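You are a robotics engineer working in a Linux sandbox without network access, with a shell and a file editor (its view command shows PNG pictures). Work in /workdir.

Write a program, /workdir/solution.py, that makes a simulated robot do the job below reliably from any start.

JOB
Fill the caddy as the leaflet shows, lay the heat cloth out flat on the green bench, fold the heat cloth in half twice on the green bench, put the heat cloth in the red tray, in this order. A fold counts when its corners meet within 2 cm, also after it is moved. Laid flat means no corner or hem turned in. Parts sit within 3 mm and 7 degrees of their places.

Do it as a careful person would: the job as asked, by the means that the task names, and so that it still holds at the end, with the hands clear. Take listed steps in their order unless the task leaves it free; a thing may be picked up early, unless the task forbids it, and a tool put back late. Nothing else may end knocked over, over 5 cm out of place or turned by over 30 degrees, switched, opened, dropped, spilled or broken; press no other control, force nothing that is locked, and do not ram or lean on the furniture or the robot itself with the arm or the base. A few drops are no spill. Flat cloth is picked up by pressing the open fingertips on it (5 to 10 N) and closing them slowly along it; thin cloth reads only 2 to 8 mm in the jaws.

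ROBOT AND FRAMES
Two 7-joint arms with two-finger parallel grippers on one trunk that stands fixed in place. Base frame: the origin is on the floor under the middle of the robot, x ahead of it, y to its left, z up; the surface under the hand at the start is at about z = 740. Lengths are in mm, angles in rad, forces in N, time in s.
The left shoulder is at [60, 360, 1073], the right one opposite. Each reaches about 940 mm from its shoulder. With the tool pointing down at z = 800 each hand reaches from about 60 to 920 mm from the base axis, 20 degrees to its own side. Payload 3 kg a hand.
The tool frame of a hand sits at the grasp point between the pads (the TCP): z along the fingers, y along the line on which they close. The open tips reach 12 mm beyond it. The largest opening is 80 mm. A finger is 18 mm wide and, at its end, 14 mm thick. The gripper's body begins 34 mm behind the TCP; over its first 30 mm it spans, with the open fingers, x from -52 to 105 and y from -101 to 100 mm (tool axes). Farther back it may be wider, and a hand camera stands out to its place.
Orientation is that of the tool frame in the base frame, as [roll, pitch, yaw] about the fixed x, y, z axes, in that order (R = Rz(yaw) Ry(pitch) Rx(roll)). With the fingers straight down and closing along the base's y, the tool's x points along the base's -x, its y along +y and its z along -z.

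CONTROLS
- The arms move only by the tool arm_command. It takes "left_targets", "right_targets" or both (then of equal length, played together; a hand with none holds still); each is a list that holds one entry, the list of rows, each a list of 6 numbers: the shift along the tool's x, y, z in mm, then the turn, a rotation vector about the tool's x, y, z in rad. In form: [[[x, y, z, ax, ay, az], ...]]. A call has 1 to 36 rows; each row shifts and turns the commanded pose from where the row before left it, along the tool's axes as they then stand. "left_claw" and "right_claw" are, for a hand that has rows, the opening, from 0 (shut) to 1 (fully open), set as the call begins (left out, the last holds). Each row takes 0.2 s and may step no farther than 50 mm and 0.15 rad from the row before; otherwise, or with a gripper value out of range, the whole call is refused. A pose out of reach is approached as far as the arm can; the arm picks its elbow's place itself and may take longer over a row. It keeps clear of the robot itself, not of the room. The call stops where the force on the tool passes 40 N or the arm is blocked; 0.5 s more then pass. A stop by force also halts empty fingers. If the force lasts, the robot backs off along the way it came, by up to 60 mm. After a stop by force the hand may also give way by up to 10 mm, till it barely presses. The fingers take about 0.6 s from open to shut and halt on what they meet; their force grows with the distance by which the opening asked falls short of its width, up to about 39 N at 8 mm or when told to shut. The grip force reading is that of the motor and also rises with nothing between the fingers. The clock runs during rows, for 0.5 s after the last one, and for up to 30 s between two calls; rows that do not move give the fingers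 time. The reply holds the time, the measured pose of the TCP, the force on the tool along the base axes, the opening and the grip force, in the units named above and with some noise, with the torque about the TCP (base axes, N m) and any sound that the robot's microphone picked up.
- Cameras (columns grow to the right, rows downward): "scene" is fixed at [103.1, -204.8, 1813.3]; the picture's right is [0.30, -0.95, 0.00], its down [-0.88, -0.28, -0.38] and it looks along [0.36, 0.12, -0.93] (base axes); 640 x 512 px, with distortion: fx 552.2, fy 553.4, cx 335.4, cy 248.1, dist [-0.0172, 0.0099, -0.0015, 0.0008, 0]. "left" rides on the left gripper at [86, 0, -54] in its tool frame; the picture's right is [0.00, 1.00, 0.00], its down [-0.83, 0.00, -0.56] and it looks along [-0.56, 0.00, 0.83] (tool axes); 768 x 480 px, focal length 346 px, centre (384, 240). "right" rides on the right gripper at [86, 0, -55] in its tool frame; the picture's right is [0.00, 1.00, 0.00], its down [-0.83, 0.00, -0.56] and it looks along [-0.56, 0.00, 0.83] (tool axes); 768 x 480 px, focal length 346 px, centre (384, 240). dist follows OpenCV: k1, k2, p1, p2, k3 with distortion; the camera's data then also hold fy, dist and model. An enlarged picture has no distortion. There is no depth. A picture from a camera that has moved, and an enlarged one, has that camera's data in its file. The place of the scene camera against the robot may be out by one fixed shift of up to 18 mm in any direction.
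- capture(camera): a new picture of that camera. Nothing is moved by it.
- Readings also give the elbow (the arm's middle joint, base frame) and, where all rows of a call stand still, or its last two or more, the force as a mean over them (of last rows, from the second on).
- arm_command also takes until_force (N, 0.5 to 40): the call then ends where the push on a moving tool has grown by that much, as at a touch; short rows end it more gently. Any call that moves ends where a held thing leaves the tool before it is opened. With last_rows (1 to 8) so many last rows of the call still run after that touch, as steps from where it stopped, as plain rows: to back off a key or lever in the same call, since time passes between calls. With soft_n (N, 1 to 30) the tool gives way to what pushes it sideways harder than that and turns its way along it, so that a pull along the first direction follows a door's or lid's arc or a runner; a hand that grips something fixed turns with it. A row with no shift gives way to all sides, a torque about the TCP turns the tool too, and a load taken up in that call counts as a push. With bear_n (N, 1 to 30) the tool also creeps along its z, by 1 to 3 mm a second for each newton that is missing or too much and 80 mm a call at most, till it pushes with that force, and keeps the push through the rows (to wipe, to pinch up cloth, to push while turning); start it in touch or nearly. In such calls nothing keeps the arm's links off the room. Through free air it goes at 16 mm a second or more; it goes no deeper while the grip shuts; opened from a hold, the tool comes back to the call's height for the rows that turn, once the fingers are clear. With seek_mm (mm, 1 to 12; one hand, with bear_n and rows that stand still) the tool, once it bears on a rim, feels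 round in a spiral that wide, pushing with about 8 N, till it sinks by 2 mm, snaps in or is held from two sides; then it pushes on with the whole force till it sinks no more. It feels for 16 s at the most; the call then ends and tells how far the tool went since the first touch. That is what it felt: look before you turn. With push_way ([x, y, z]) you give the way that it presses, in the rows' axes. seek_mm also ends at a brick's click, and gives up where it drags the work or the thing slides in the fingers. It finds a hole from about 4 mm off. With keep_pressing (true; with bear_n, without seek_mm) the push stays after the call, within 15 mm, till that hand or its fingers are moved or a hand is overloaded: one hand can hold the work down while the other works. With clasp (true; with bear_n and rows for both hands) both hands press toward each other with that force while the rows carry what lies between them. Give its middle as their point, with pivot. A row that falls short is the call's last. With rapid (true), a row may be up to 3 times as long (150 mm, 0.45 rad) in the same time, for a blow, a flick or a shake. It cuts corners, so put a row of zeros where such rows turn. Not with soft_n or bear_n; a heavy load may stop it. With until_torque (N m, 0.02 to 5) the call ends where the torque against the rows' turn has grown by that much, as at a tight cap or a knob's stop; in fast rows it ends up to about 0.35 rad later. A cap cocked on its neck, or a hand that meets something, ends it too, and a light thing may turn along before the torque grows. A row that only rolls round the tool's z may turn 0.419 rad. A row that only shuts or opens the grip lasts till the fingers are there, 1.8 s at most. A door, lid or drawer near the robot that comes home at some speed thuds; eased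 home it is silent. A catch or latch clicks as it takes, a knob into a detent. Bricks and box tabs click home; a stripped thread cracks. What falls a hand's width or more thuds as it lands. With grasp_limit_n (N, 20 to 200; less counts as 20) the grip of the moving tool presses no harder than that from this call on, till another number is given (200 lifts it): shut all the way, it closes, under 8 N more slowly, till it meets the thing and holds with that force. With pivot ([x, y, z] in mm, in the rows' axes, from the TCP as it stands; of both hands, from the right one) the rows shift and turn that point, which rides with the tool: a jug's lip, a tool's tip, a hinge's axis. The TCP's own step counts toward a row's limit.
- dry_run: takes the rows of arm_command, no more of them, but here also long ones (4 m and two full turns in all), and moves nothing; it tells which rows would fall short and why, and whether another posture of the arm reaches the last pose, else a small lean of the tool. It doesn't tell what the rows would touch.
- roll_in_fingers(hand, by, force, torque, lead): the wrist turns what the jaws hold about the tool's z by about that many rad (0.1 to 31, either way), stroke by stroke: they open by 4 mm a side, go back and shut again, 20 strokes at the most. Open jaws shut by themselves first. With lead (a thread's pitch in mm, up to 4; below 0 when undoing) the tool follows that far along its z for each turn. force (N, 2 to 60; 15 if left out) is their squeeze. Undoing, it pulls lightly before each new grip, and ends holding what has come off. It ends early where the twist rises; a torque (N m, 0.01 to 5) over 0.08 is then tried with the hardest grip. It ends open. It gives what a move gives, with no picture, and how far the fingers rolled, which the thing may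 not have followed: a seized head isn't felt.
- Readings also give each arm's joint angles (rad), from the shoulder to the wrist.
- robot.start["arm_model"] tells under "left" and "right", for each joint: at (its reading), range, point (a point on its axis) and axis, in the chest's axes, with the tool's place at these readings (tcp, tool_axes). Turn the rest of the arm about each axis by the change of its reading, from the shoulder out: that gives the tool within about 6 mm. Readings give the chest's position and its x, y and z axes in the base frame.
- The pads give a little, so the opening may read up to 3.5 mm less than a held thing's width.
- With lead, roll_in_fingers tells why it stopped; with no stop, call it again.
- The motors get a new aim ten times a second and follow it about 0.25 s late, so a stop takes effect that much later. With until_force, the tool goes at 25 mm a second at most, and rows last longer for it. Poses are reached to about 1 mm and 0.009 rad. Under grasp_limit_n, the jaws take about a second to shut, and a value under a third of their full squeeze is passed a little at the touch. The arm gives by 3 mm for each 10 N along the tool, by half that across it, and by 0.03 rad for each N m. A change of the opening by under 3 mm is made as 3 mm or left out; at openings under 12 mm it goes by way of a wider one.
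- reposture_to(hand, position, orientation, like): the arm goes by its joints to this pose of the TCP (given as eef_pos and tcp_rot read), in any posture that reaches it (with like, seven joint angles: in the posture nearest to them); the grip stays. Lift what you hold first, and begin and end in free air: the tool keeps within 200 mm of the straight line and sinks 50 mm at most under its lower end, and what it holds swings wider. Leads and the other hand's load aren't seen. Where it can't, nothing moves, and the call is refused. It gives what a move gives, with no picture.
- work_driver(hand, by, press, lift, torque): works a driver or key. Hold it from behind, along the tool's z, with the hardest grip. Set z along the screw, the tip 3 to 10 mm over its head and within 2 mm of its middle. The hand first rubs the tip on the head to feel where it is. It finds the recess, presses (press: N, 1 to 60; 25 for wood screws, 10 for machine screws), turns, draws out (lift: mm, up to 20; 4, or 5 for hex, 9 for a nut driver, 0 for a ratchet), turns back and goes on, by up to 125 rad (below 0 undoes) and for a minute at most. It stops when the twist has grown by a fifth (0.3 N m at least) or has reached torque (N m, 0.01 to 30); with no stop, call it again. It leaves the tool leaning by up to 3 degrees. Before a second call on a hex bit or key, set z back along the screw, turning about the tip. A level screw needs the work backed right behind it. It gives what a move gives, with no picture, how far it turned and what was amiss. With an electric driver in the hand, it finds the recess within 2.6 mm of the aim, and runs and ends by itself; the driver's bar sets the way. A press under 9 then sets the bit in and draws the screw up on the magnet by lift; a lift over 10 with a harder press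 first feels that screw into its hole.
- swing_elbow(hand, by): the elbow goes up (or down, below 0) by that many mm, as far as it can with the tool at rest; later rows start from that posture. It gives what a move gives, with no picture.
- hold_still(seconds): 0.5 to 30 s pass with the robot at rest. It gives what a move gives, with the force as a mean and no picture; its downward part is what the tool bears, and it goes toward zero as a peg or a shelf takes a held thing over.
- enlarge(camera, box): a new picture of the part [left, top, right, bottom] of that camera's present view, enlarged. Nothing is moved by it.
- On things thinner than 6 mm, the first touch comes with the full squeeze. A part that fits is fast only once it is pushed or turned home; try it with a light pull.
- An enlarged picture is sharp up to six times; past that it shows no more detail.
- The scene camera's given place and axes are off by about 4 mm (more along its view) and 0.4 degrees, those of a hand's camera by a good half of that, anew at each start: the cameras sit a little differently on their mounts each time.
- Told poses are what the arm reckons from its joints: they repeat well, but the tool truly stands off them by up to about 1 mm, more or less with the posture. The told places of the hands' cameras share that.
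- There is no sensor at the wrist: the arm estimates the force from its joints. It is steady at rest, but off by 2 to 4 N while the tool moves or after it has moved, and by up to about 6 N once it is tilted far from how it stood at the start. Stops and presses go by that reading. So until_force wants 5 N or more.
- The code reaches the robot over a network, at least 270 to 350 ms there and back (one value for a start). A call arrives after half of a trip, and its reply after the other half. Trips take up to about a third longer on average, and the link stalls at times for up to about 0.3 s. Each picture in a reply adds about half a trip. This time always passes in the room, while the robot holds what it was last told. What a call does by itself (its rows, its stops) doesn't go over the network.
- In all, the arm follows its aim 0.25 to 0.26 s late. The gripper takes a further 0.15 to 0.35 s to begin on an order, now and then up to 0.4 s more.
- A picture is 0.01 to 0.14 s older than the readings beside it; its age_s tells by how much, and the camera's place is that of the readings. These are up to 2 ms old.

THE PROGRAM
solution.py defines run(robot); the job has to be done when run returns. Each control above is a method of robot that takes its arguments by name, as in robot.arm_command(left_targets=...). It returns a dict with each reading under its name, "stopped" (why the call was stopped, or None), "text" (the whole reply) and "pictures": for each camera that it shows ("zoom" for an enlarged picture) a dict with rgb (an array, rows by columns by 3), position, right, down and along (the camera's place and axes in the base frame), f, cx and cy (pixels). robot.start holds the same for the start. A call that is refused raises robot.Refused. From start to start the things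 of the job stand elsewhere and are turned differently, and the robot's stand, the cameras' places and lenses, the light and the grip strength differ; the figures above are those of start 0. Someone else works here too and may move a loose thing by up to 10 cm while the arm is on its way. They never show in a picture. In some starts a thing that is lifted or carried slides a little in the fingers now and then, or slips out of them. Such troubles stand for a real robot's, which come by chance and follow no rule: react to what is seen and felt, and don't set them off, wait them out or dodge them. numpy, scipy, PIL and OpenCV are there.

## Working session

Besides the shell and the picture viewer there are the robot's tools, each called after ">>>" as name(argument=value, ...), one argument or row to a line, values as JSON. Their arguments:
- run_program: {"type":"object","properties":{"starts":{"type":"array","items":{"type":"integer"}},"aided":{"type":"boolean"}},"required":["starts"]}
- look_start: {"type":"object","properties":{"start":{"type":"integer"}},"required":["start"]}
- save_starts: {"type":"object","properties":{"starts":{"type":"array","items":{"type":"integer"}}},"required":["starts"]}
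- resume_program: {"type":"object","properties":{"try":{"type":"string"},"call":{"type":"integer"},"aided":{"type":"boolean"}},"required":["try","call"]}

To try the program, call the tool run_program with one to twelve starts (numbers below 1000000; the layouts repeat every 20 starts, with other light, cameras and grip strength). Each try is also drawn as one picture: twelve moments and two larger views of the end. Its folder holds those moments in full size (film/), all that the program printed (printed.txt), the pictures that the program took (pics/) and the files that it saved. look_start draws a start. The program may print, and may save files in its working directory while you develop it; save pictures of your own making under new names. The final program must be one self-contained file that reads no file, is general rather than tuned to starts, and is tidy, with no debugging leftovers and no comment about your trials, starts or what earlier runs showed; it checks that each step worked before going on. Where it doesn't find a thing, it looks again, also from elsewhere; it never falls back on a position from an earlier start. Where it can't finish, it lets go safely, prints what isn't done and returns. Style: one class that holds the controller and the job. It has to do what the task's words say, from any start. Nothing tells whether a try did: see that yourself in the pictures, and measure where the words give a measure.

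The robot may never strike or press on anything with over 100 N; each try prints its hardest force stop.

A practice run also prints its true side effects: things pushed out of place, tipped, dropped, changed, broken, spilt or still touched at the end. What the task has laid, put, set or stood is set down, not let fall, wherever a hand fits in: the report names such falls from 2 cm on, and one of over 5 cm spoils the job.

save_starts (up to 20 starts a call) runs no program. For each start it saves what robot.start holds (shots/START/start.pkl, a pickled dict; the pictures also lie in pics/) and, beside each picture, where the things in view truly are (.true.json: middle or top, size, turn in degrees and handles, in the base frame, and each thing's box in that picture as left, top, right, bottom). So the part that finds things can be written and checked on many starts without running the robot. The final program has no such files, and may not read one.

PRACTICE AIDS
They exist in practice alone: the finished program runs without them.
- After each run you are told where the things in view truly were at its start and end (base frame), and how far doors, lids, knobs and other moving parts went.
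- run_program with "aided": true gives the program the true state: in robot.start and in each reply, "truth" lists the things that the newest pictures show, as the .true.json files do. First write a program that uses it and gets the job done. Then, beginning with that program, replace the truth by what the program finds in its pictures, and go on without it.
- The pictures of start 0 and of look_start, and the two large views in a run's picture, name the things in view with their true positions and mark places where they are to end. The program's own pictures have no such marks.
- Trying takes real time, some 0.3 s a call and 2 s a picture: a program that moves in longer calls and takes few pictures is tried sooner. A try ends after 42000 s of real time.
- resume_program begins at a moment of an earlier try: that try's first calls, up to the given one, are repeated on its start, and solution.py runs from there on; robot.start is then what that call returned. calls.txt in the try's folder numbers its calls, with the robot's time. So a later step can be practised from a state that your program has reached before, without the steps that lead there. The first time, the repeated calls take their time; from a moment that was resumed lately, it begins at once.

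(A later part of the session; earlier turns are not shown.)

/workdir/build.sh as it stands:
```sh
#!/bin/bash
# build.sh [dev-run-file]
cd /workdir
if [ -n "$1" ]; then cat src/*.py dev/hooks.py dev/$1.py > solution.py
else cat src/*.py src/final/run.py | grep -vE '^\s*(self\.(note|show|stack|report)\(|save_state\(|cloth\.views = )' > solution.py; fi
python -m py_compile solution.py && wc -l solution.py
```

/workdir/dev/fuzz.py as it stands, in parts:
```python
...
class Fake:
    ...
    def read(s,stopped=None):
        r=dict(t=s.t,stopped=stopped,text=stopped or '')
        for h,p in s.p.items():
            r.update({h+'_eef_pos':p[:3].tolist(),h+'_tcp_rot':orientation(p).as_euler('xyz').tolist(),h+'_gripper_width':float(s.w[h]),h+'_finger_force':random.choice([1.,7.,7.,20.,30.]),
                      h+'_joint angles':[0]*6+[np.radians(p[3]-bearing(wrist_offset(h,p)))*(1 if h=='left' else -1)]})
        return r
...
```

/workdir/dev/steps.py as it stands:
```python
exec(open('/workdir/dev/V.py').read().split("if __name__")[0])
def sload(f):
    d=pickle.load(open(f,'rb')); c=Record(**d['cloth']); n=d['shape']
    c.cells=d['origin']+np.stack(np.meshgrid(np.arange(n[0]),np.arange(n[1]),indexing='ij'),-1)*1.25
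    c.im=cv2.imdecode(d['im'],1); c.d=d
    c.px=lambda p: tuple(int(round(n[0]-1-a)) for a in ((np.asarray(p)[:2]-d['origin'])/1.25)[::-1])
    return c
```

View /workdir/v/m.png

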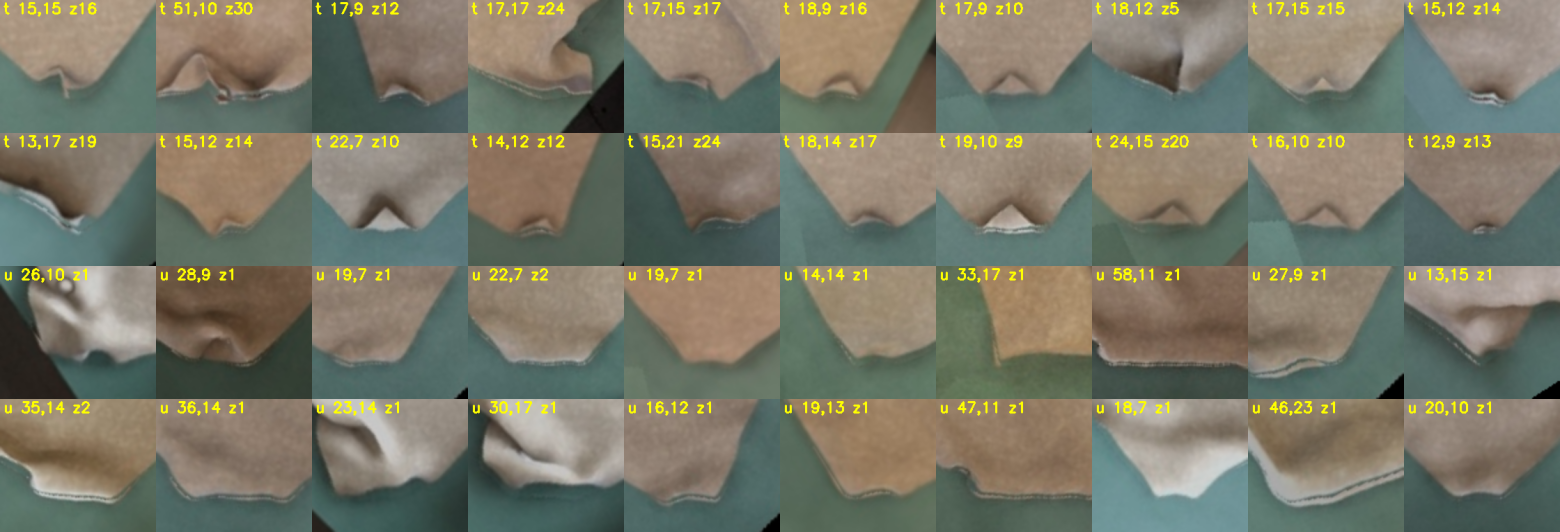

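```bash
cd /workdir && md5sum solution.py bak/final_171.py && wc solution.py && grep -n "PATIENCE" solution.py && grep -nE "open\(|pickle|imwrite|truth|\.save|debug|TODO" solution.py | head; grep -nE "^(class|def|import|from) " solution.py; python -c "import ast;ast.parse(open('solution.py').read());print('parses')"
```

```text
26e6fb77ce70b500f79cbd891cdffc06  solution.py
26e6fb77ce70b500f79cbd891cdffc06  bak/final_171.py
  2497  16646 131889 solution.py
1425:PATIENCE = 6000.0  # time after which the cloth is not spread anew
2242:        while self.readings['t'] < PATIENCE:
5:from contextlib import suppress
6:from itertools import combinations, compress, islice, product
7:from types import SimpleNamespace as Record
9:import cv2
10:import numpy as np
11:from scipy.ndimage import binary_fill_holes, map_coordinates, minimum_filter1d
12:from scipy.optimize import least_squares
13:from scipy.spatial import KDTree
14:from scipy.spatial.transform import Rotation
60:def heading(angle):
66:def bearing(vector):
70:def wrap(angle, period=360):
74:def norm(vector):
78:def unit(vector):
82:def across(vector):
87:def turned(points, angle):
93:def placed(points, pose):
98:def at(points, height):
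103:def ring(radius, count=32, square=False):
113:def box(pose, low, high):
118:def gap(corners, points):
125:def grid(low, high, step):
132:def tints(rgb):
138:def make_view(picture, tool, opening):
153:def hide(view, points):
159:def mount(view, error):
166:def project(view, points):
171:def unproject(view, pixels, height):
178:def sample(view, image, points):
186:def colour_cast(views):
195:def coloured(view, name):
211:def blend(views, name, points):
218:def grown(mask, radius):
225:def opened(mask, radius):
229:def largest(mask):
235:def match_pattern(cells, maps, pattern, angles):
254:def match_colour(views, name, heights, weights, cells, angles, bench):
261:def find_edges(view, points, normals, reach, darker=False):
279:def fit_outline(views, outline, pose, reaches, darker=False):
304:def caddy_outline(_, pose):
315:def caddy_weights(points):
323:def find_caddy(views, bench, low, high):
331:def calibrate(views, pose):
356:def dot_colours(views, pose):
366:def part_outline(view, part, places, angle=0.0, foot=BENCH):
382:def part_scores(views, name, places, angle=0.0, foot=BENCH):
401:def find_parts(views, name, places, count=1, apart=22, foot=BENCH):
422:def fit_part(view, name, pose, foot=BENCH):
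433:def top_shows(views, name, pose, foot):
439:def find_lying(views, name, cells, allowed, bench):
460:def top_forward(view, name, pose):
477:def find_leaflet(views, bench):
487:def find_tray(views, bench):
495:def find_bench(views):
503:def heap(views, cells, bench):
524:def orientation(poses):
528:def tool_pose(place, height, yaw=0.0, pitch=0.0, roll=0.0):
532:def raised(poses, height):
538:def pose_with(point, place, pose):
543:def rows_between(poses):
550:def wrist_offset(hand, poses):
555:def strain(hand, poses):
562:def within_reach(hand, poses):
572:def clearance(poses, opening, points, closing=False):
592:def part_points(name, pose, foot=BENCH):
601:def caddy_points(pose):
605:def leaflet_points(pose):
611:def tray_points(pose):
615:def wall_points(bench):
620:def grip_options(name, pose, height, pitch, shift, opening, points):
630:def plan_transfers(name, start, goal, floor, points):
656:def plan_rightings(name, pose, points, skews=(0, -40, 40)):
689:def height_map(views, cells):
713:def mounting_shift(views, cells):
725:def outline_of(mask, cells, spacing=2.0):
736:def weave(view):
742:def find_cloth(views, cells, allowed):
755:def value_at(cloth, values, points):
761:def height_near(cloth, place, radius, percentile=70):
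766:def meeting(first, second):
773:def find_tips(outline, reach, widest):
780:def find_holds(cloth, deep=0):
808:def fit_quadrangle(outline):
825:def find_corners(cloth):
833:def find_middles(cloth):
844:def side_toward(cloth, direction):
851:def flaw_at(cloth, place, way, lack):
865:def find_flaws(cloth):
899:def side_lengths(corners):
903:def is_flat(cloth, blunt):
912:def find_bias(cloth):
920:def upper_side(cloth, bias):
934:def excess(cloth, length):
939:def is_oblong(cloth, length):
946:def loose_corners(cloth, crease):
952:def raggedness(view, corner, floor):
979:def hem_pinch(cloth, hold, side):
996:def hand_points(pose):
1003:def hands_apart(rows):
1008:def crowding(poses):
1014:def bench_poses(hand, place, yaw, roll, opening, points, liked=0.0):
1028:def bench_pose(*arguments):
1033:def air_pose(hand, place, height, yaw, wish=(0, 0)):
1040:def room_along(path, opening, points):
1045:def laying_path(hand, place, yaw, back, height, points, pitch=0.0):
1059:def facing(station):
1070:def station_of(poses):
1075:def swinging_paths(poses, stations):
1089:def lifting_paths(poses, square):
1100:def pinch_plans(pinches, points):
1126:def hem_choices(cloth, holds):
1143:def bundle_choices(cloth, holds, released):
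1157:def spreading_plans(choices, square, points):
1169:def pat(ahead, rise):
1174:def track(place, way, stations):
1179:def smoothing_path(pose, way):
1185:def stroking(flaw):
1192:def pressing(flaw):
1206:def rubbing_plans(cloth, spots, way, points):
1226:def halving_paths(poses, place):
1240:def ridge_pinch(middle, inward):
1245:def halving_plans(middles, upper, lengthwise, room_at, points, quarterings):
1270:def drawing_twist(bench):
1275:def drawing_track(edge, descent, run, turn):
1288:def drawing_tracks(bench, tray, room_at):
1312:def drawing(track, twist, lean):
1327:def quartering_plans(middle, inward, twist, tracks, points):
1351:def stowing_path(grip, angle, tray):
1372:def stowing_plans(foot, outward, angle, tray, sunk):
1390:def resting_places(room_at, area, angles, wish):
1401:def work_square(room_at, points):
1428:class Unfinished(Exception):
1432:class Job:
2496:def run(robot):
parses
```

```bash
cd /workdir && grep -nE "#" solution.py | head -120; echo ----; grep -niE "\b(trial|tries|earlier run|start [0-9]|practice|aided)\b" solution.py | head -20; echo ----; grep -n "print(" solution.py; echo ----; tail -60 solution.py
```

```text
19:# The caddy in its own frame: x along the rows, y toward the row of tubes.
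31:# Per kind of part: the band of heights that shows its colour, and the heights to grip it at.
40:# Ranges of log(red/green), log(blue/green) and log(green), each relative to the bench's own.
54:PALE = ('block', 'candle', 'cloth', 'paper')  # these turn white in strong light
55:LOOKALIKES = {'block': 'cloth', 'candle': 'cloth', 'black': 'black'}  # wide patches of these can pass for a part
58:# ---------------------------------------------------------------- geometry
130:# ---------------------------------------------------------------- pictures
201:        if name == 'cloth':  # blue light from the sky takes away some of its red
203:        if name == 'wood':  # in strong light its red is more than the camera can show
302:# ---------------------------------------------------------------- the caddy and the parts
335:        points = points[:, :2] + values[9] * normals  # blur makes the bright wood look a little wider
336:        errors = [values[:6] / (1, 1, 2, 0.0017, 0.0017, 0.0017)]  # the mount is never far out
392:        if name == 'glue':  # its nozzle and label are white
467:        if part is TUBE:  # the cap ends in a step of colour
510:# ---------------------------------------------------------------- the hand and its ways
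511:# A tool pose is (x, y, z, yaw, pitch, roll). With all angles zero the fingers point down, close
512:# along y, and the camera is on the robot's side. Pitch leans the wrist away from the camera.
518:OUTWARD = {'left': -90.0, 'right': 90.0}  # yaws at which the hands face each other, cameras outward
519:LOOKING = {'left': 70.0, 'right': -70.0}  # yaws at which the cameras reach farthest across the bench
521:CARRY = HOLE_FLOOR + TUBE.height + 28  # height at which the foot of a part clears all others
575:    boxes = np.array([  # spans along the tool's x, sideways from its middle, and behind the TCP
681:# ---------------------------------------------------------------- seeing the cloth
685:INSET = 25.0  # how far from a corner the fingers take a hem
686:RIBS = 9.7    # spacing of the ribs of the weave
889:    for flaw in at_corners:  # a tip that stands upright is too thin to show its height
971:# ---------------------------------------------------------------- planning for the cloth
972:# A pinch has a place, an opening, and the direction along which it raises a ridge of cloth.
975:HANG = 1120.0   # height from which the cloth hangs free
976:STAND = 160.0   # x of the front of the robot's own stand
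1423:# ---------------------------------------------------------------- the job
1425:PATIENCE = 6000.0  # time after which the cloth is not spread anew
1441:        self.held = None   # the part that was last taken
1442:        self.loose = []    # parts that stand on the bench
1443:        self.seated = []   # parts that stand in the caddy
1444:        self.failures = []  # poses of parts, and of the tool, at which a part could not be taken
1445:        self.avoided = []  # places at which a pinch caught no cloth, or did no good
1446:        self.released = []  # places at which the cloth was last let go
1448:    # ------------------------------------------------------------ moving
1516:        def slow_climb(pose, top):  # among the things on the bench the rows are short
1563:    # ------------------------------------------------------------ looking
1621:    # ------------------------------------------------------------ filling the caddy
1913:            back = heading(plan.place[3]) * min(plan.place[4], 0) * 4  # keeps the caddy in view
1946:    # ------------------------------------------------------------ handling the cloth
2046:        rise = 2.0 if self.readings['stopped'] else 2 + 0.3 * force  # a stop takes the give out of the arms
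2065:            self.move({hand: self.pose(hand) + (0, 0, 1, 0, 0, 0) for hand in holding}, rest=1)  # a hand that gave way returns
2119:        def has_room(place):  # a wall stands behind the bench
2253:                if flipped and tries(flaw):  # the same again if it helped, or else the other
2278:    # ------------------------------------------------------------ folding the cloth
2482:        troubles = (Unfinished, self.robot.Refused, ValueError)  # the last, where a picture leaves nothing to measure
----
424:    def outline(seen_from, trial):
425:        return part_outline(seen_from, PARTS[name], trial[:2], trial[2], foot)
464:    def top_likeness(trial):
466:        colours = sample(view, np.log(view.rgb + 10), at(placed(patch, trial), BENCH + part.radius))
2232:        def tries(flaw):
2249:            due = [flaw for flaw in flaws if len(tries(flaw)) < chances(flaw)]
2251:                flaw = min(due, key=lambda flaw: len(tries(flaw)))
2253:                if flipped and tries(flaw):  # the same again if it helped, or else the other
2254:                    last = tries(flaw)[-1]
2261:                pressed_in = bool(worst and tries(worst) and (lack < 30 or worst.height < 12))
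----
2467:            print('A fold did not come out true. Spreading the cloth anew.')
2488:            print(f'Not done: {"; ".join(steps)} ({trouble}).')
2493:                print(f'Not done: clear the hands ({trouble}).')
----
    def fold_and_stow(self, cloth):
        """Fold the flat cloth twice and put it in the tray. False as soon as a step has gone wrong."""
        place = self.halve(cloth)
        if place is None:
            return False
        cloth = self.see_folded(place, 2, 26, stroke=False)
        end = cloth and self.quarter(cloth, place[2])
        if end is not None:
            place = end
            for moves in range(5):
                cloth = self.see_folded(place, 4, 24, stroke=not moves)
                if cloth is None:
                    break
                if self.in_tray(cloth.outline):
                    return True
                if moves < 4:
                    place = self.stow(cloth, place[2], moves > 1)
        self.unfold(place)
        return False

    def tidy_cloth(self):
        """Spread the cloth, fold it twice and put it in the tray. After a mishap, spread it anew."""
        self.see_tray()
        for hand in SHOULDERS:
            self.align_camera(hand)
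        self.see_tray()
        self.tray_home = self.tray
        self.make_room()
        while not self.fold_and_stow(self.spread_cloth()):
            print('A fold did not come out true. Spreading the cloth anew.')

    def clear_hands(self):
        """Set down whatever is still held, bring the tray back to its place, and take the hands away."""
        if self.square is not None:
            self.put_cloth_down()
            self.slide_tray(0)
        elif self.held and self.holds(self.held):
            self.set_down(self.held, self.pose('left')[4])
        for hand in SHOULDERS:
            self.park(hand)

    def work(self):
        """Do the steps of the job in their order. If one fails, say what is left undone."""
        steps = {'fill the caddy': self.fill_caddy, 'lay out, fold and put away the cloth': self.tidy_cloth}
        troubles = (Unfinished, self.robot.Refused, ValueError)  # the last, where a picture leaves nothing to measure
        try:
            for name, step in list(steps.items()):
                step()
                del steps[name]
        except troubles as trouble:
            print(f'Not done: {"; ".join(steps)} ({trouble}).')
        finally:
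            try:
                self.clear_hands()
            except troubles as trouble:
                print(f'Not done: clear the hands ({trouble}).')


def run(robot):
    Job(robot).work()
```

```bash
cd /workdir && sed -n 2222,2277p solution.py; d=$(find . -maxdepth 3 -type d -name "171_start614" | head -1); echo $d; cat $d/printed.txt; tail -45 $d/rc.txt | cut -c1-200; echo; sed -n 1,200p dev/fuzz.py | cut -c1-170 | head -90
```

```text
                if self.relay(cloth, hem_choices(cloth, list(compress(holds, depths < depths.min() + 50)))):
                    return

    def spread_cloth(self):
        """Lay the cloth out and rub it smooth till it lies flat.

        It is held by ever better holds, and at last by two corners. Where that opens nothing, two layers may
        have been held, and the next holds are deep. A steep tent is pressed open. What is turned in underneath is
        left to trail once more; if it stays, the cloth is laid the other side up, where it can be stroked open.
        """
        def tries(flaw):
            return [old for old in rubbed if norm(flaw.place - old.place) < 30 and flaw.way @ old.way > 0.3
                    and max(flaw.lack, flaw.height) > 0.7 * max(old.lack, old.height)]

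        def chances(flaw):
            if not flipped and (flat and flaw.lack < 7 and flaw.height < 14 if flaw.tent else flaw.height < 9):
                return 0
            return 1 + (flaw.height > 13) if flat or flaw.lack < 5 else 3 if flaw.height > 11 else 2

        place, rubbed, hung, share, flip, flipped = self.spot_cloth(), [], 0, 0, False, False
        while self.readings['t'] < PATIENCE:
            cloth = self.see_cloth(place)
            place, flaws = cloth.centre, find_flaws(cloth)
            worst = max(flaws, key=lambda flaw: flaw.lack, default=None)
            lack = worst.lack if worst else 0
            nearly = cloth.share > 0.8 and lack < 75
            flat = is_flat(cloth, 14 if rubbed else 8) and lack < 14 and all(flaw.height < 25 for flaw in flaws)
            due = [flaw for flaw in flaws if len(tries(flaw)) < chances(flaw)]
            if nearly and due and len(rubbed) < 12 and (hung >= 1 + (lack > 30 and not flip) or flat):
                flaw = min(due, key=lambda flaw: len(tries(flaw)))
                flaw.stroked = flip or not flaw.tent
                if flipped and tries(flaw):  # the same again if it helped, or else the other
                    last = tries(flaw)[-1]
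                    flaw.stroked = last.stroked == (flaw.lack < last.lack - 6)
                self.rub(cloth, stroking(flaw) if flaw.stroked else pressing(flaw), flaw.way)
                rubbed.append(flaw)
            elif flat:
                return cloth
            else:
                pressed_in = bool(worst and tries(worst) and (lack < 30 or worst.height < 12))
                flip = nearly and hung + pressed_in > 1
                bundled = cloth.share < 0.45 and self.released
                deep = abs(cloth.share - share) < 0.04 and share < 0.7 and not bundled
                holds = find_holds(cloth, deep)
                for hold in holds:
                    hold.worth *= 0.75 if nearly and lack > 9 and (hold.place - worst.place) @ worst.way > -60 else 1
                    hold.vain = cloth.share < 0.7 and any(norm(hold.place - spot) < 55 for spot in self.released)
                pinches = self.relay(
                    cloth, bundle_choices(cloth, holds, self.released) if bundled else hem_choices(cloth, holds), flip)
                if pinches:
                    corners = [pinch.place for pinch in pinches.values() if pinch.kind == 'corner']
                    wide = len(corners) == 2 and norm(corners[0] - corners[1]) > 245 and cloth.share > 0.45
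                    place, rubbed, hung = self.square[:2], [], 1 if flip else hung + (wide and not deep or nearly / 2)
                    share, flipped = 0 if deep else cloth.share, flipped or flip
        raise Unfinished('the cloth would not lie flat and fold true')

./runs/171_start614
A fold did not come out true. Spreading the cloth anew.
A fold did not come out true. Spreading the cloth anew.
A fold did not come out true. Spreading the cloth anew.
Not done: lay out, fold and put away the cloth (the cloth would not lie flat and fold true).
45 call 1299 t3272 0.49 [445. -42.]  [189, 228, 461, 464]
46 call 1339 t3370 0.50 [ 579. -120.]  [194, 220, 464, 464]
47 call 1379 t3474 0.54 [611. -72.]  [203, 213, 346, 400]
48 call 1416 t3562 0.87 [ 532. -117.]  [([390, -110], 46, 19, 19, 'T'), ([387, -245], 15, 9, 10, 'T'), ([465, -278], 0, 15, 15, 'T'), ([402, 63], 3, 11, 12, 'T'), ([684, 19], 9, 10, 4, '')]
49 call 1455 t3664 1.02 [535. -89.]  [([386, -230], 30, 13, 11, 'T')]
50 call 1493 t3783 1.02 [536. -95.]  [([390, -240], 30, 12, 10, 'T')]
51 call 1527 t3890 1.02 [542. -96.]  [([689, -243], 28, 6, 6, ''), ([379, 33], 3, 16, 15, ''), ([383, 64], 9, 15, 15, ''), ([379, -265], 3, 12, 14, ''), ([706, 69], 5, 11, 10, '')]
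52 call 1543 t3939 0.98 [543. -98.]  [([691, -244], 19, 7, 6, ''), ([383, 31], 7, 15, 15, ''), ([388, 63], 13, 10, 15, ''), ([389, -266], 4, 12, 12, ''), ([708, 58], 4, 10, 10, '')]
53 call 1559 t3987 0.96 [544. -97.]  [([688, -241], 18, 8, 7, ''), ([388, -209], 14, 10, 9, 'T'), ([391, 60], 13, 11, 15, ''), ([394, -266], 5, 13, 12, ''), ([710, 57], 5, 12, 10, '')]
54 call 1575 t4023 0.97 [542. -95.]  [([688, -241], 16, 8, 7, ''), ([388, -220], 14, 9, 9, 'T'), ([577, -254], 14, 5, 6, ''), ([394, -266], 4, 11, 11, ''), ([377, 62], 6, 9, 9, '')]
55 call 1591 t4056 0.98 [541. -97.]  [([685, -245], 17, 9, 8, 'T'), ([709, 59], 4, 11, 11, ''), ([378, 62], 6, 10, 11, ''), ([575, -256], 14, 3, 4, ''), ([676, 62], 11, 4, 3, '')]
56 call 1606 t4112 0.98 [541. -97.]  [([688, -242], 18, 8, 7, ''), ([377, 61], 5, 9, 10, ''), ([571, -257], 14, 3, 3, '')]
57 call 1622 t4166 1.01 [ 543. -102.]  [([691, -255], 23, 8, 7, ''), ([378, 61], 5, 10, 10, '')]
58 call 1637 t4208 1.01 [ 543. -102.]  [([690, -255], 24, 8, 7, ''), ([708, 60], 3, 10, 10, ''), ([380, 62], 5, 9, 11, ''), ([382, -270], 0, 9, 9, '')]
59 call 1666 t4286 1.02 [505. -90.]  [([353, -236], 27, 14, 13, 'T')]
60 call 1672 t4303 1.02 [505. -90.]  [([354, -235], 28, 13, 11, 'T')]
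61 call 1692 t4368 1.03 [505. -90.]  [([346, -241], 19, 19, 19, 'T')]
62 call 1709 t4416 1.01 [503. -89.]  [([341, -232], 20, 11, 10, 'T')]
63 call 1730 t4484 1.01 [503. -89.]  [([342, -232], 20, 9, 9, 'T')]
64 call 1760 t4579 1.02 [ 541. -101.]  [([688, -253], 25, 7, 6, ''), ([380, 65], 7, 15, 15, ''), ([377, -238], 0, 15, 15, ''), ([380, -265], 5, 13, 14, ''), ([707, 61], 4, 11, 11, '')]
65 call 1777 t4633 0.97 [ 542. -101.]  [([686, -252], 19, 8, 7, ''), ([377, 52], 9, 15, 15, 'T'), ([386, -238], 12, 12, 11, 'T'), ([390, -267], 6, 12, 12, ''), ([708, 52], 4, 12, 11, '')]
66 call 1793 t4676 0.98 [ 541. -101.]  [([688, -250], 18, 8, 8, ''), ([387, -244], 13, 14, 12, 'T'), ([390, -269], 4, 12, 13, ''), ([376, 61], 5, 10, 10, ''), ([709, 52], 3, 10, 10, '')]
67 call 1809 t4715 1.00 [ 539. -102.]  [([683, -255], 22, 9, 8, 'T'), ([709, 52], 3, 11, 11, ''), ([378, 63], 4, 10, 11, '')]
68 call 1824 t4747 1.00 [ 540. -101.]  [([679, -260], 21, 10, 8, 'T'), ([379, 64], 2, 10, 11, ''), ([712, 57], 1, 9, 8, '')]
69 call 1839 t4794 1.00 [ 540. -102.]  [([682, -257], 21, 9, 8, 'T'), ([379, 63], 3, 10, 11, '')]
70 call 1854 t4845 1.02 [537. -99.]  [([685, -253], 22, 8, 7, ''), ([709, 59], 0, 9, 8, ''), ([376, 71], 3, 9, 10, '')]
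71 call 1869 t4896 0.99 [ 553. -114.]  [([702, -270], 20, 6, 5, ''), ([719, 41], 0, 10, 10, ''), ([391, 56], 3, 10, 10, '')]
72 call 1898 t4966 1.03 [499. -99.]  [([347, -253], 23, 11, 10, 'T')]
73 call 1904 t4979 1.03 [499. -99.]  [([347, -252], 23, 11, 11, 'T')]
74 call 1920 t5022 1.03 [498. -99.]  [([344, -255], 19, 18, 17, 'T')]
75 call 1936 t5063 1.02 [ 498. -100.]  [([346, -254], 20, 10, 10, 'T')]
76 call 1952 t5099 1.02 [ 498. -101.] flat [([340, -260], 13, 23, 19, 'T')]
77 call 1982 t5166 0.52 [564. -90.]  [167, 168, 335, 338, ('rag', 1988, 18.0, 20), ('rag', 1990, 5.5, 6.0)]
78 call 2022 t5260 0.28 [ 624. -116.]  [166, 167, 178, 187]
79 call 2028 t5271 0.28 [ 624. -116.]  [166, 167, 179, 187]
80 call 2060 t5345 0.35 [583. -57.]  [153, 186, 232, 373]
81 call 2098 t5423 0.58 [457. -62.]  [281, 301, 307, 308]
82 call 2104 t5437 0.58 [457. -62.]  [282, 300, 307, 307]
83 call 2143 t5519 0.99 [532. -84.]  [([383, 54], 31, 12, 12, 'T'), ([688, 77], 11, 18, 19, 'T'), ([696, 60], 0, 17, 17, 'T'), ([657, 79], 13, 7, 19, '')]
84 call 2188 t5616 0.98 [530. -65.]  [([381, 78], 31, 12, 11, 'T'), ([643, 81], 29, 19, 19, 'T'), ([684, 80], 23, 13, 15, 'T'), ([695, 65], 2, 15, 15, 'T')]
85 call 2234 t5711 1.00 [530. -83.]  [([380, 60], 32, 12, 11, 'T'), ([655, 73], 20, 17, 17, 'T'), ([680, 74], 16, 14, 15, 'T'), ([693, 58], 0, 15, 14, 'T')]
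86 call 2279 t5853 0.95 [526. -66.]  [([664, 50], 56, 18, 21, 'T'), ([628, 78], 50, 23, 25, 'T'), ([381, 82], 30, 13, 12, 'T'), ([675, 48], 28, 17, 19, 'T'), ([636, -217], 12, 4, 3, '')]
87 call 2313 t5944 1.01 [506. -63.]  [([665, 74], 19, 10, 11, 'T'), ([674, 53], 10, 13, 13, 'T')]
88 call 2319 t5961 1.01 [507. -63.]  [([665, 75], 19, 10, 11, 'T'), ([674, 46], 8, 15, 14, 'T'), ([359, 116], 4, 9, 7, '')]
89 call 2335 t6007 1.01 [510. -61.]  [([674, 76], 22, 7, 7, ''), ([366, 118], 3, 9, 9, '')]

import sys, glob, random, time, traceback, pickle, os
SEED=int(sys.argv[1]); T=float(sys.argv[2]); sys.argv=sys.argv[:1]
exec(open('/workdir/dev/steps.py').read()); exec(compile(open('/tmp/clean.py').read(),'clean','exec'))
random.seed(SEED); seen=set()
M=sys.monitoring; M.use_tool_id(1,'c')
def ln(code,n):
    if code.co_filename=='clean': seen.add(n)
    return M.DISABLE
M.register_callback(1,M.events.LINE,ln); M.set_events(1,M.events.LINE)
PARKED={'left': tool_pose((400, 330), 1080, -40), 'right': tool_pose((400, -350), 1080, 20)}
class Fake:
    Refused=KeyboardInterrupt; start={}
    def __init__(s,p): s.p={h:PARKED[h].copy() for h in PARKED}; s.w={h:80.0 for h in PARKED}; s.t=0.0; s.f=p
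    def hold_still(s,**k): return s.read()
    def read(s,stopped=None):
        r=dict(t=s.t,stopped=stopped,text=stopped or '')
        for h,p in s.p.items():
            r.update({h+'_eef_pos':p[:3].tolist(),h+'_tcp_rot':orientation(p).as_euler('xyz').tolist(),h+'_gripper_width':float(s.w[h]),h+'_finger_force':random.choice([1
                      h+'_joint angles':[0]*6+[np.radians(p[3]-bearing(wrist_offset(h,p)))*(1 if h=='left' else -1)]})
        return r
    def reposture_to(s,hand,position,orientation,like):
        e=(Rotation.from_euler('xyz',orientation)*DOWN.inv()).as_euler('ZYX',degrees=True); s.p[hand]=np.r_[position,e]; return s.read()
    def arm_command(s,**k):
        import json; json.dumps(k)
        stop=random.choice(['the held thing left the tool','force','out of reach']) if random.random()<s.f else None
        for h in s.p:
            rows=k.get(h+'_targets',[[]])[0]; assert len(rows)<=36 and (h+'_targets' not in k or rows)
            for r in rows[:len(rows)//2] if stop else rows:
                r=np.array(r); assert norm(r[:3])<=50 and norm(r[3:])<=0.15,r
                R=orientation(s.p[h]); e=(R*Rotation.from_rotvec(r[3:])*DOWN.inv()).as_euler('ZYX',degrees=True); e[0]=s.p[h][3]+wrap(e[0]-s.p[h][3]); s.p[h]=np.r_[s.p[h]
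            if h+'_claw' in k:
                assert 0<=k[h+'_claw']<=1
                s.w[h]=max(k[h+'_claw']*80,0 if random.random()<3*s.f else 4.2)
            if stop and random.random()<.3 and s.w[h]<6: s.w[h]=0
            s.t+=0.2*len(rows)
        return s.read(stop)
    def dry_run(s,**k): return dict(text='every row is in reach' if random.random()>3*s.f else 'no')
runs=[r for r in glob.glob('/workdir/runs/1[67]?_start*') if os.path.exists(r+'/state.pkl') and len(glob.glob(r+'/steps/*.pkl'))>2]
t0=time.time(); n=0; errs={}
class Out(Exception): pass
while time.time()-t0<T:
    run=random.choice(runs); job=Job.__new__(Job); job.robot=Fake(random.choice([0,.03,.1])); job.readings=job.robot.read()
    vars(job).update(dict(avoided=[],released=[],failures=[],held=None)); vars(job).update(pickle.load(open(run+'/state.pkl','rb')))
    if job.square is None: continue
    cs=[sload(f) for f in sorted(glob.glob(run+'/steps/*.pkl'))]
    for c in cs:
        if not hasattr(c,'shades'): c.shades=np.random.rand(*c.mask.shape)
    job.calls=0; mode=random.choice(['spread','spread','fold','fold','unfold'])
    flats=[c for c in cs if c.share>.8]; halves=[c for c in cs if .5<c.share<.56] or cs; qs=[c for c in cs if c.share<.29] or cs
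    def see(place):
        job.calls+=1
        if job.calls>9: raise Out
        f=sys._getframe(1)
        if random.random()<.12: return random.choice(cs)
        if f.f_code.co_name=='see_folded': return random.choice(halves if f.f_locals['layers']==2 else qs)
        if f.f_code.co_name=='unfold': return random.choice(qs)
        if job.calls>1 and random.random()<.6 and hasattr(job,'lastc'): return job.lastc
        job.lastc=random.choice(flats or cs); return job.lastc
    job.see_cloth=see; job.spot_cloth=lambda: job.square[:2]; job.see_corner=lambda *a: np.float64(random.choice([5,5,5,30]))
    job.see_tray=lambda: setattr(job,'tray',job.tray_home-(0,random.choice([0,40,90]),0))
    try:
        try:
            if mode=='spread': job.spread_cloth()
            elif mode=='fold': job.fold_and_stow(max(cs,key=lambda c:c.share))
            else: job.unfold(job.square)
        except (Out,Unfinished): pass
        job.clear_hands()
    except Unfinished: pass
    except Exception:
        s=traceback.format_exc(); k=s[-200:]
        if k not in errs: print(run,mode,s[-1200:])
        errs[k]=errs.get(k,0)+1
    n+=1
print(n,list(errs.values())); pickle.dump(seen,open(f'/tmp/seen{SEED}.pkl','wb'))
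```

```bash
cd /workdir && diff -rq src bak/src_171; sed -i 's/^PATIENCE = 6000.0/PATIENCE = 12000.0/' src/40_control.py && ./build.sh && diff bak/final_171.py solution.py; cp solution.py /tmp/clean.py && python -c "import solution; print(solution.PATIENCE, callable(solution.run))" && (python dev/fuzz.py 31 60 & python dev/fuzz.py 32 60 & wait)
```

```text
2497 solution.py
1425c1425
< PATIENCE = 6000.0  # time after which the cloth is not spread anew
---
> PATIENCE = 12000.0  # time after which the cloth is not spread anew
12000.0 True
17 []
19 []
```

```bash
cd /workdir && ls runs/171_start613 | head -20; head -5 runs/171_start613/calls.txt | cut -c1-220; for d in runs/171_start*; do echo "== $d: $(wc -l < $d/calls.txt) calls; printed: $(sort $d/printed.txt | uniq -c | cut -c1-70 | tr '\n' ';')"; grep -iE "stop|slip|left the|leaves|thud|blocked" $d/calls.txt | sed -E 's/[0-9.]+/N/g' | cut -c1-150 | sort | uniq -c | sort -rn | head -6; done
```

```text
calls.txt
film
film.png
pics
printed.txt
rc.txt
solution.py
steps
1 1.2 s hold_still
2 1.6 s capture
3 2.1 s capture
4 5.1 s arm_command
5 8.1 s arm_command
== runs/171_start604: 354 calls; printed: 
== runs/171_start605: 404 calls; printed: 
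== runs/171_start606: 1435 calls; printed:       4 A fold did not come out true. Spreading the cloth anew.;
== runs/171_start607: 786 calls; printed:       2 A fold did not come out true. Spreading the cloth anew.;
== runs/171_start608: 1534 calls; printed:       4 A fold did not come out true. Spreading the cloth anew.;
== runs/171_start609: 361 calls; printed: 
== runs/171_start610: 460 calls; printed: 
== runs/171_start611: 433 calls; printed: 
== runs/171_start612: 439 calls; printed: 
== runs/171_start613: 871 calls; printed:       2 A fold did not come out true. Spreading the cloth anew.;
== runs/171_start614: 2352 calls; printed:       3 A fold did not come out true. Spreading the cloth anew.;      1 Not done: lay out, fold and put away the cloth (the cloth woul;
== runs/171_start615: 376 calls; printed: 
```

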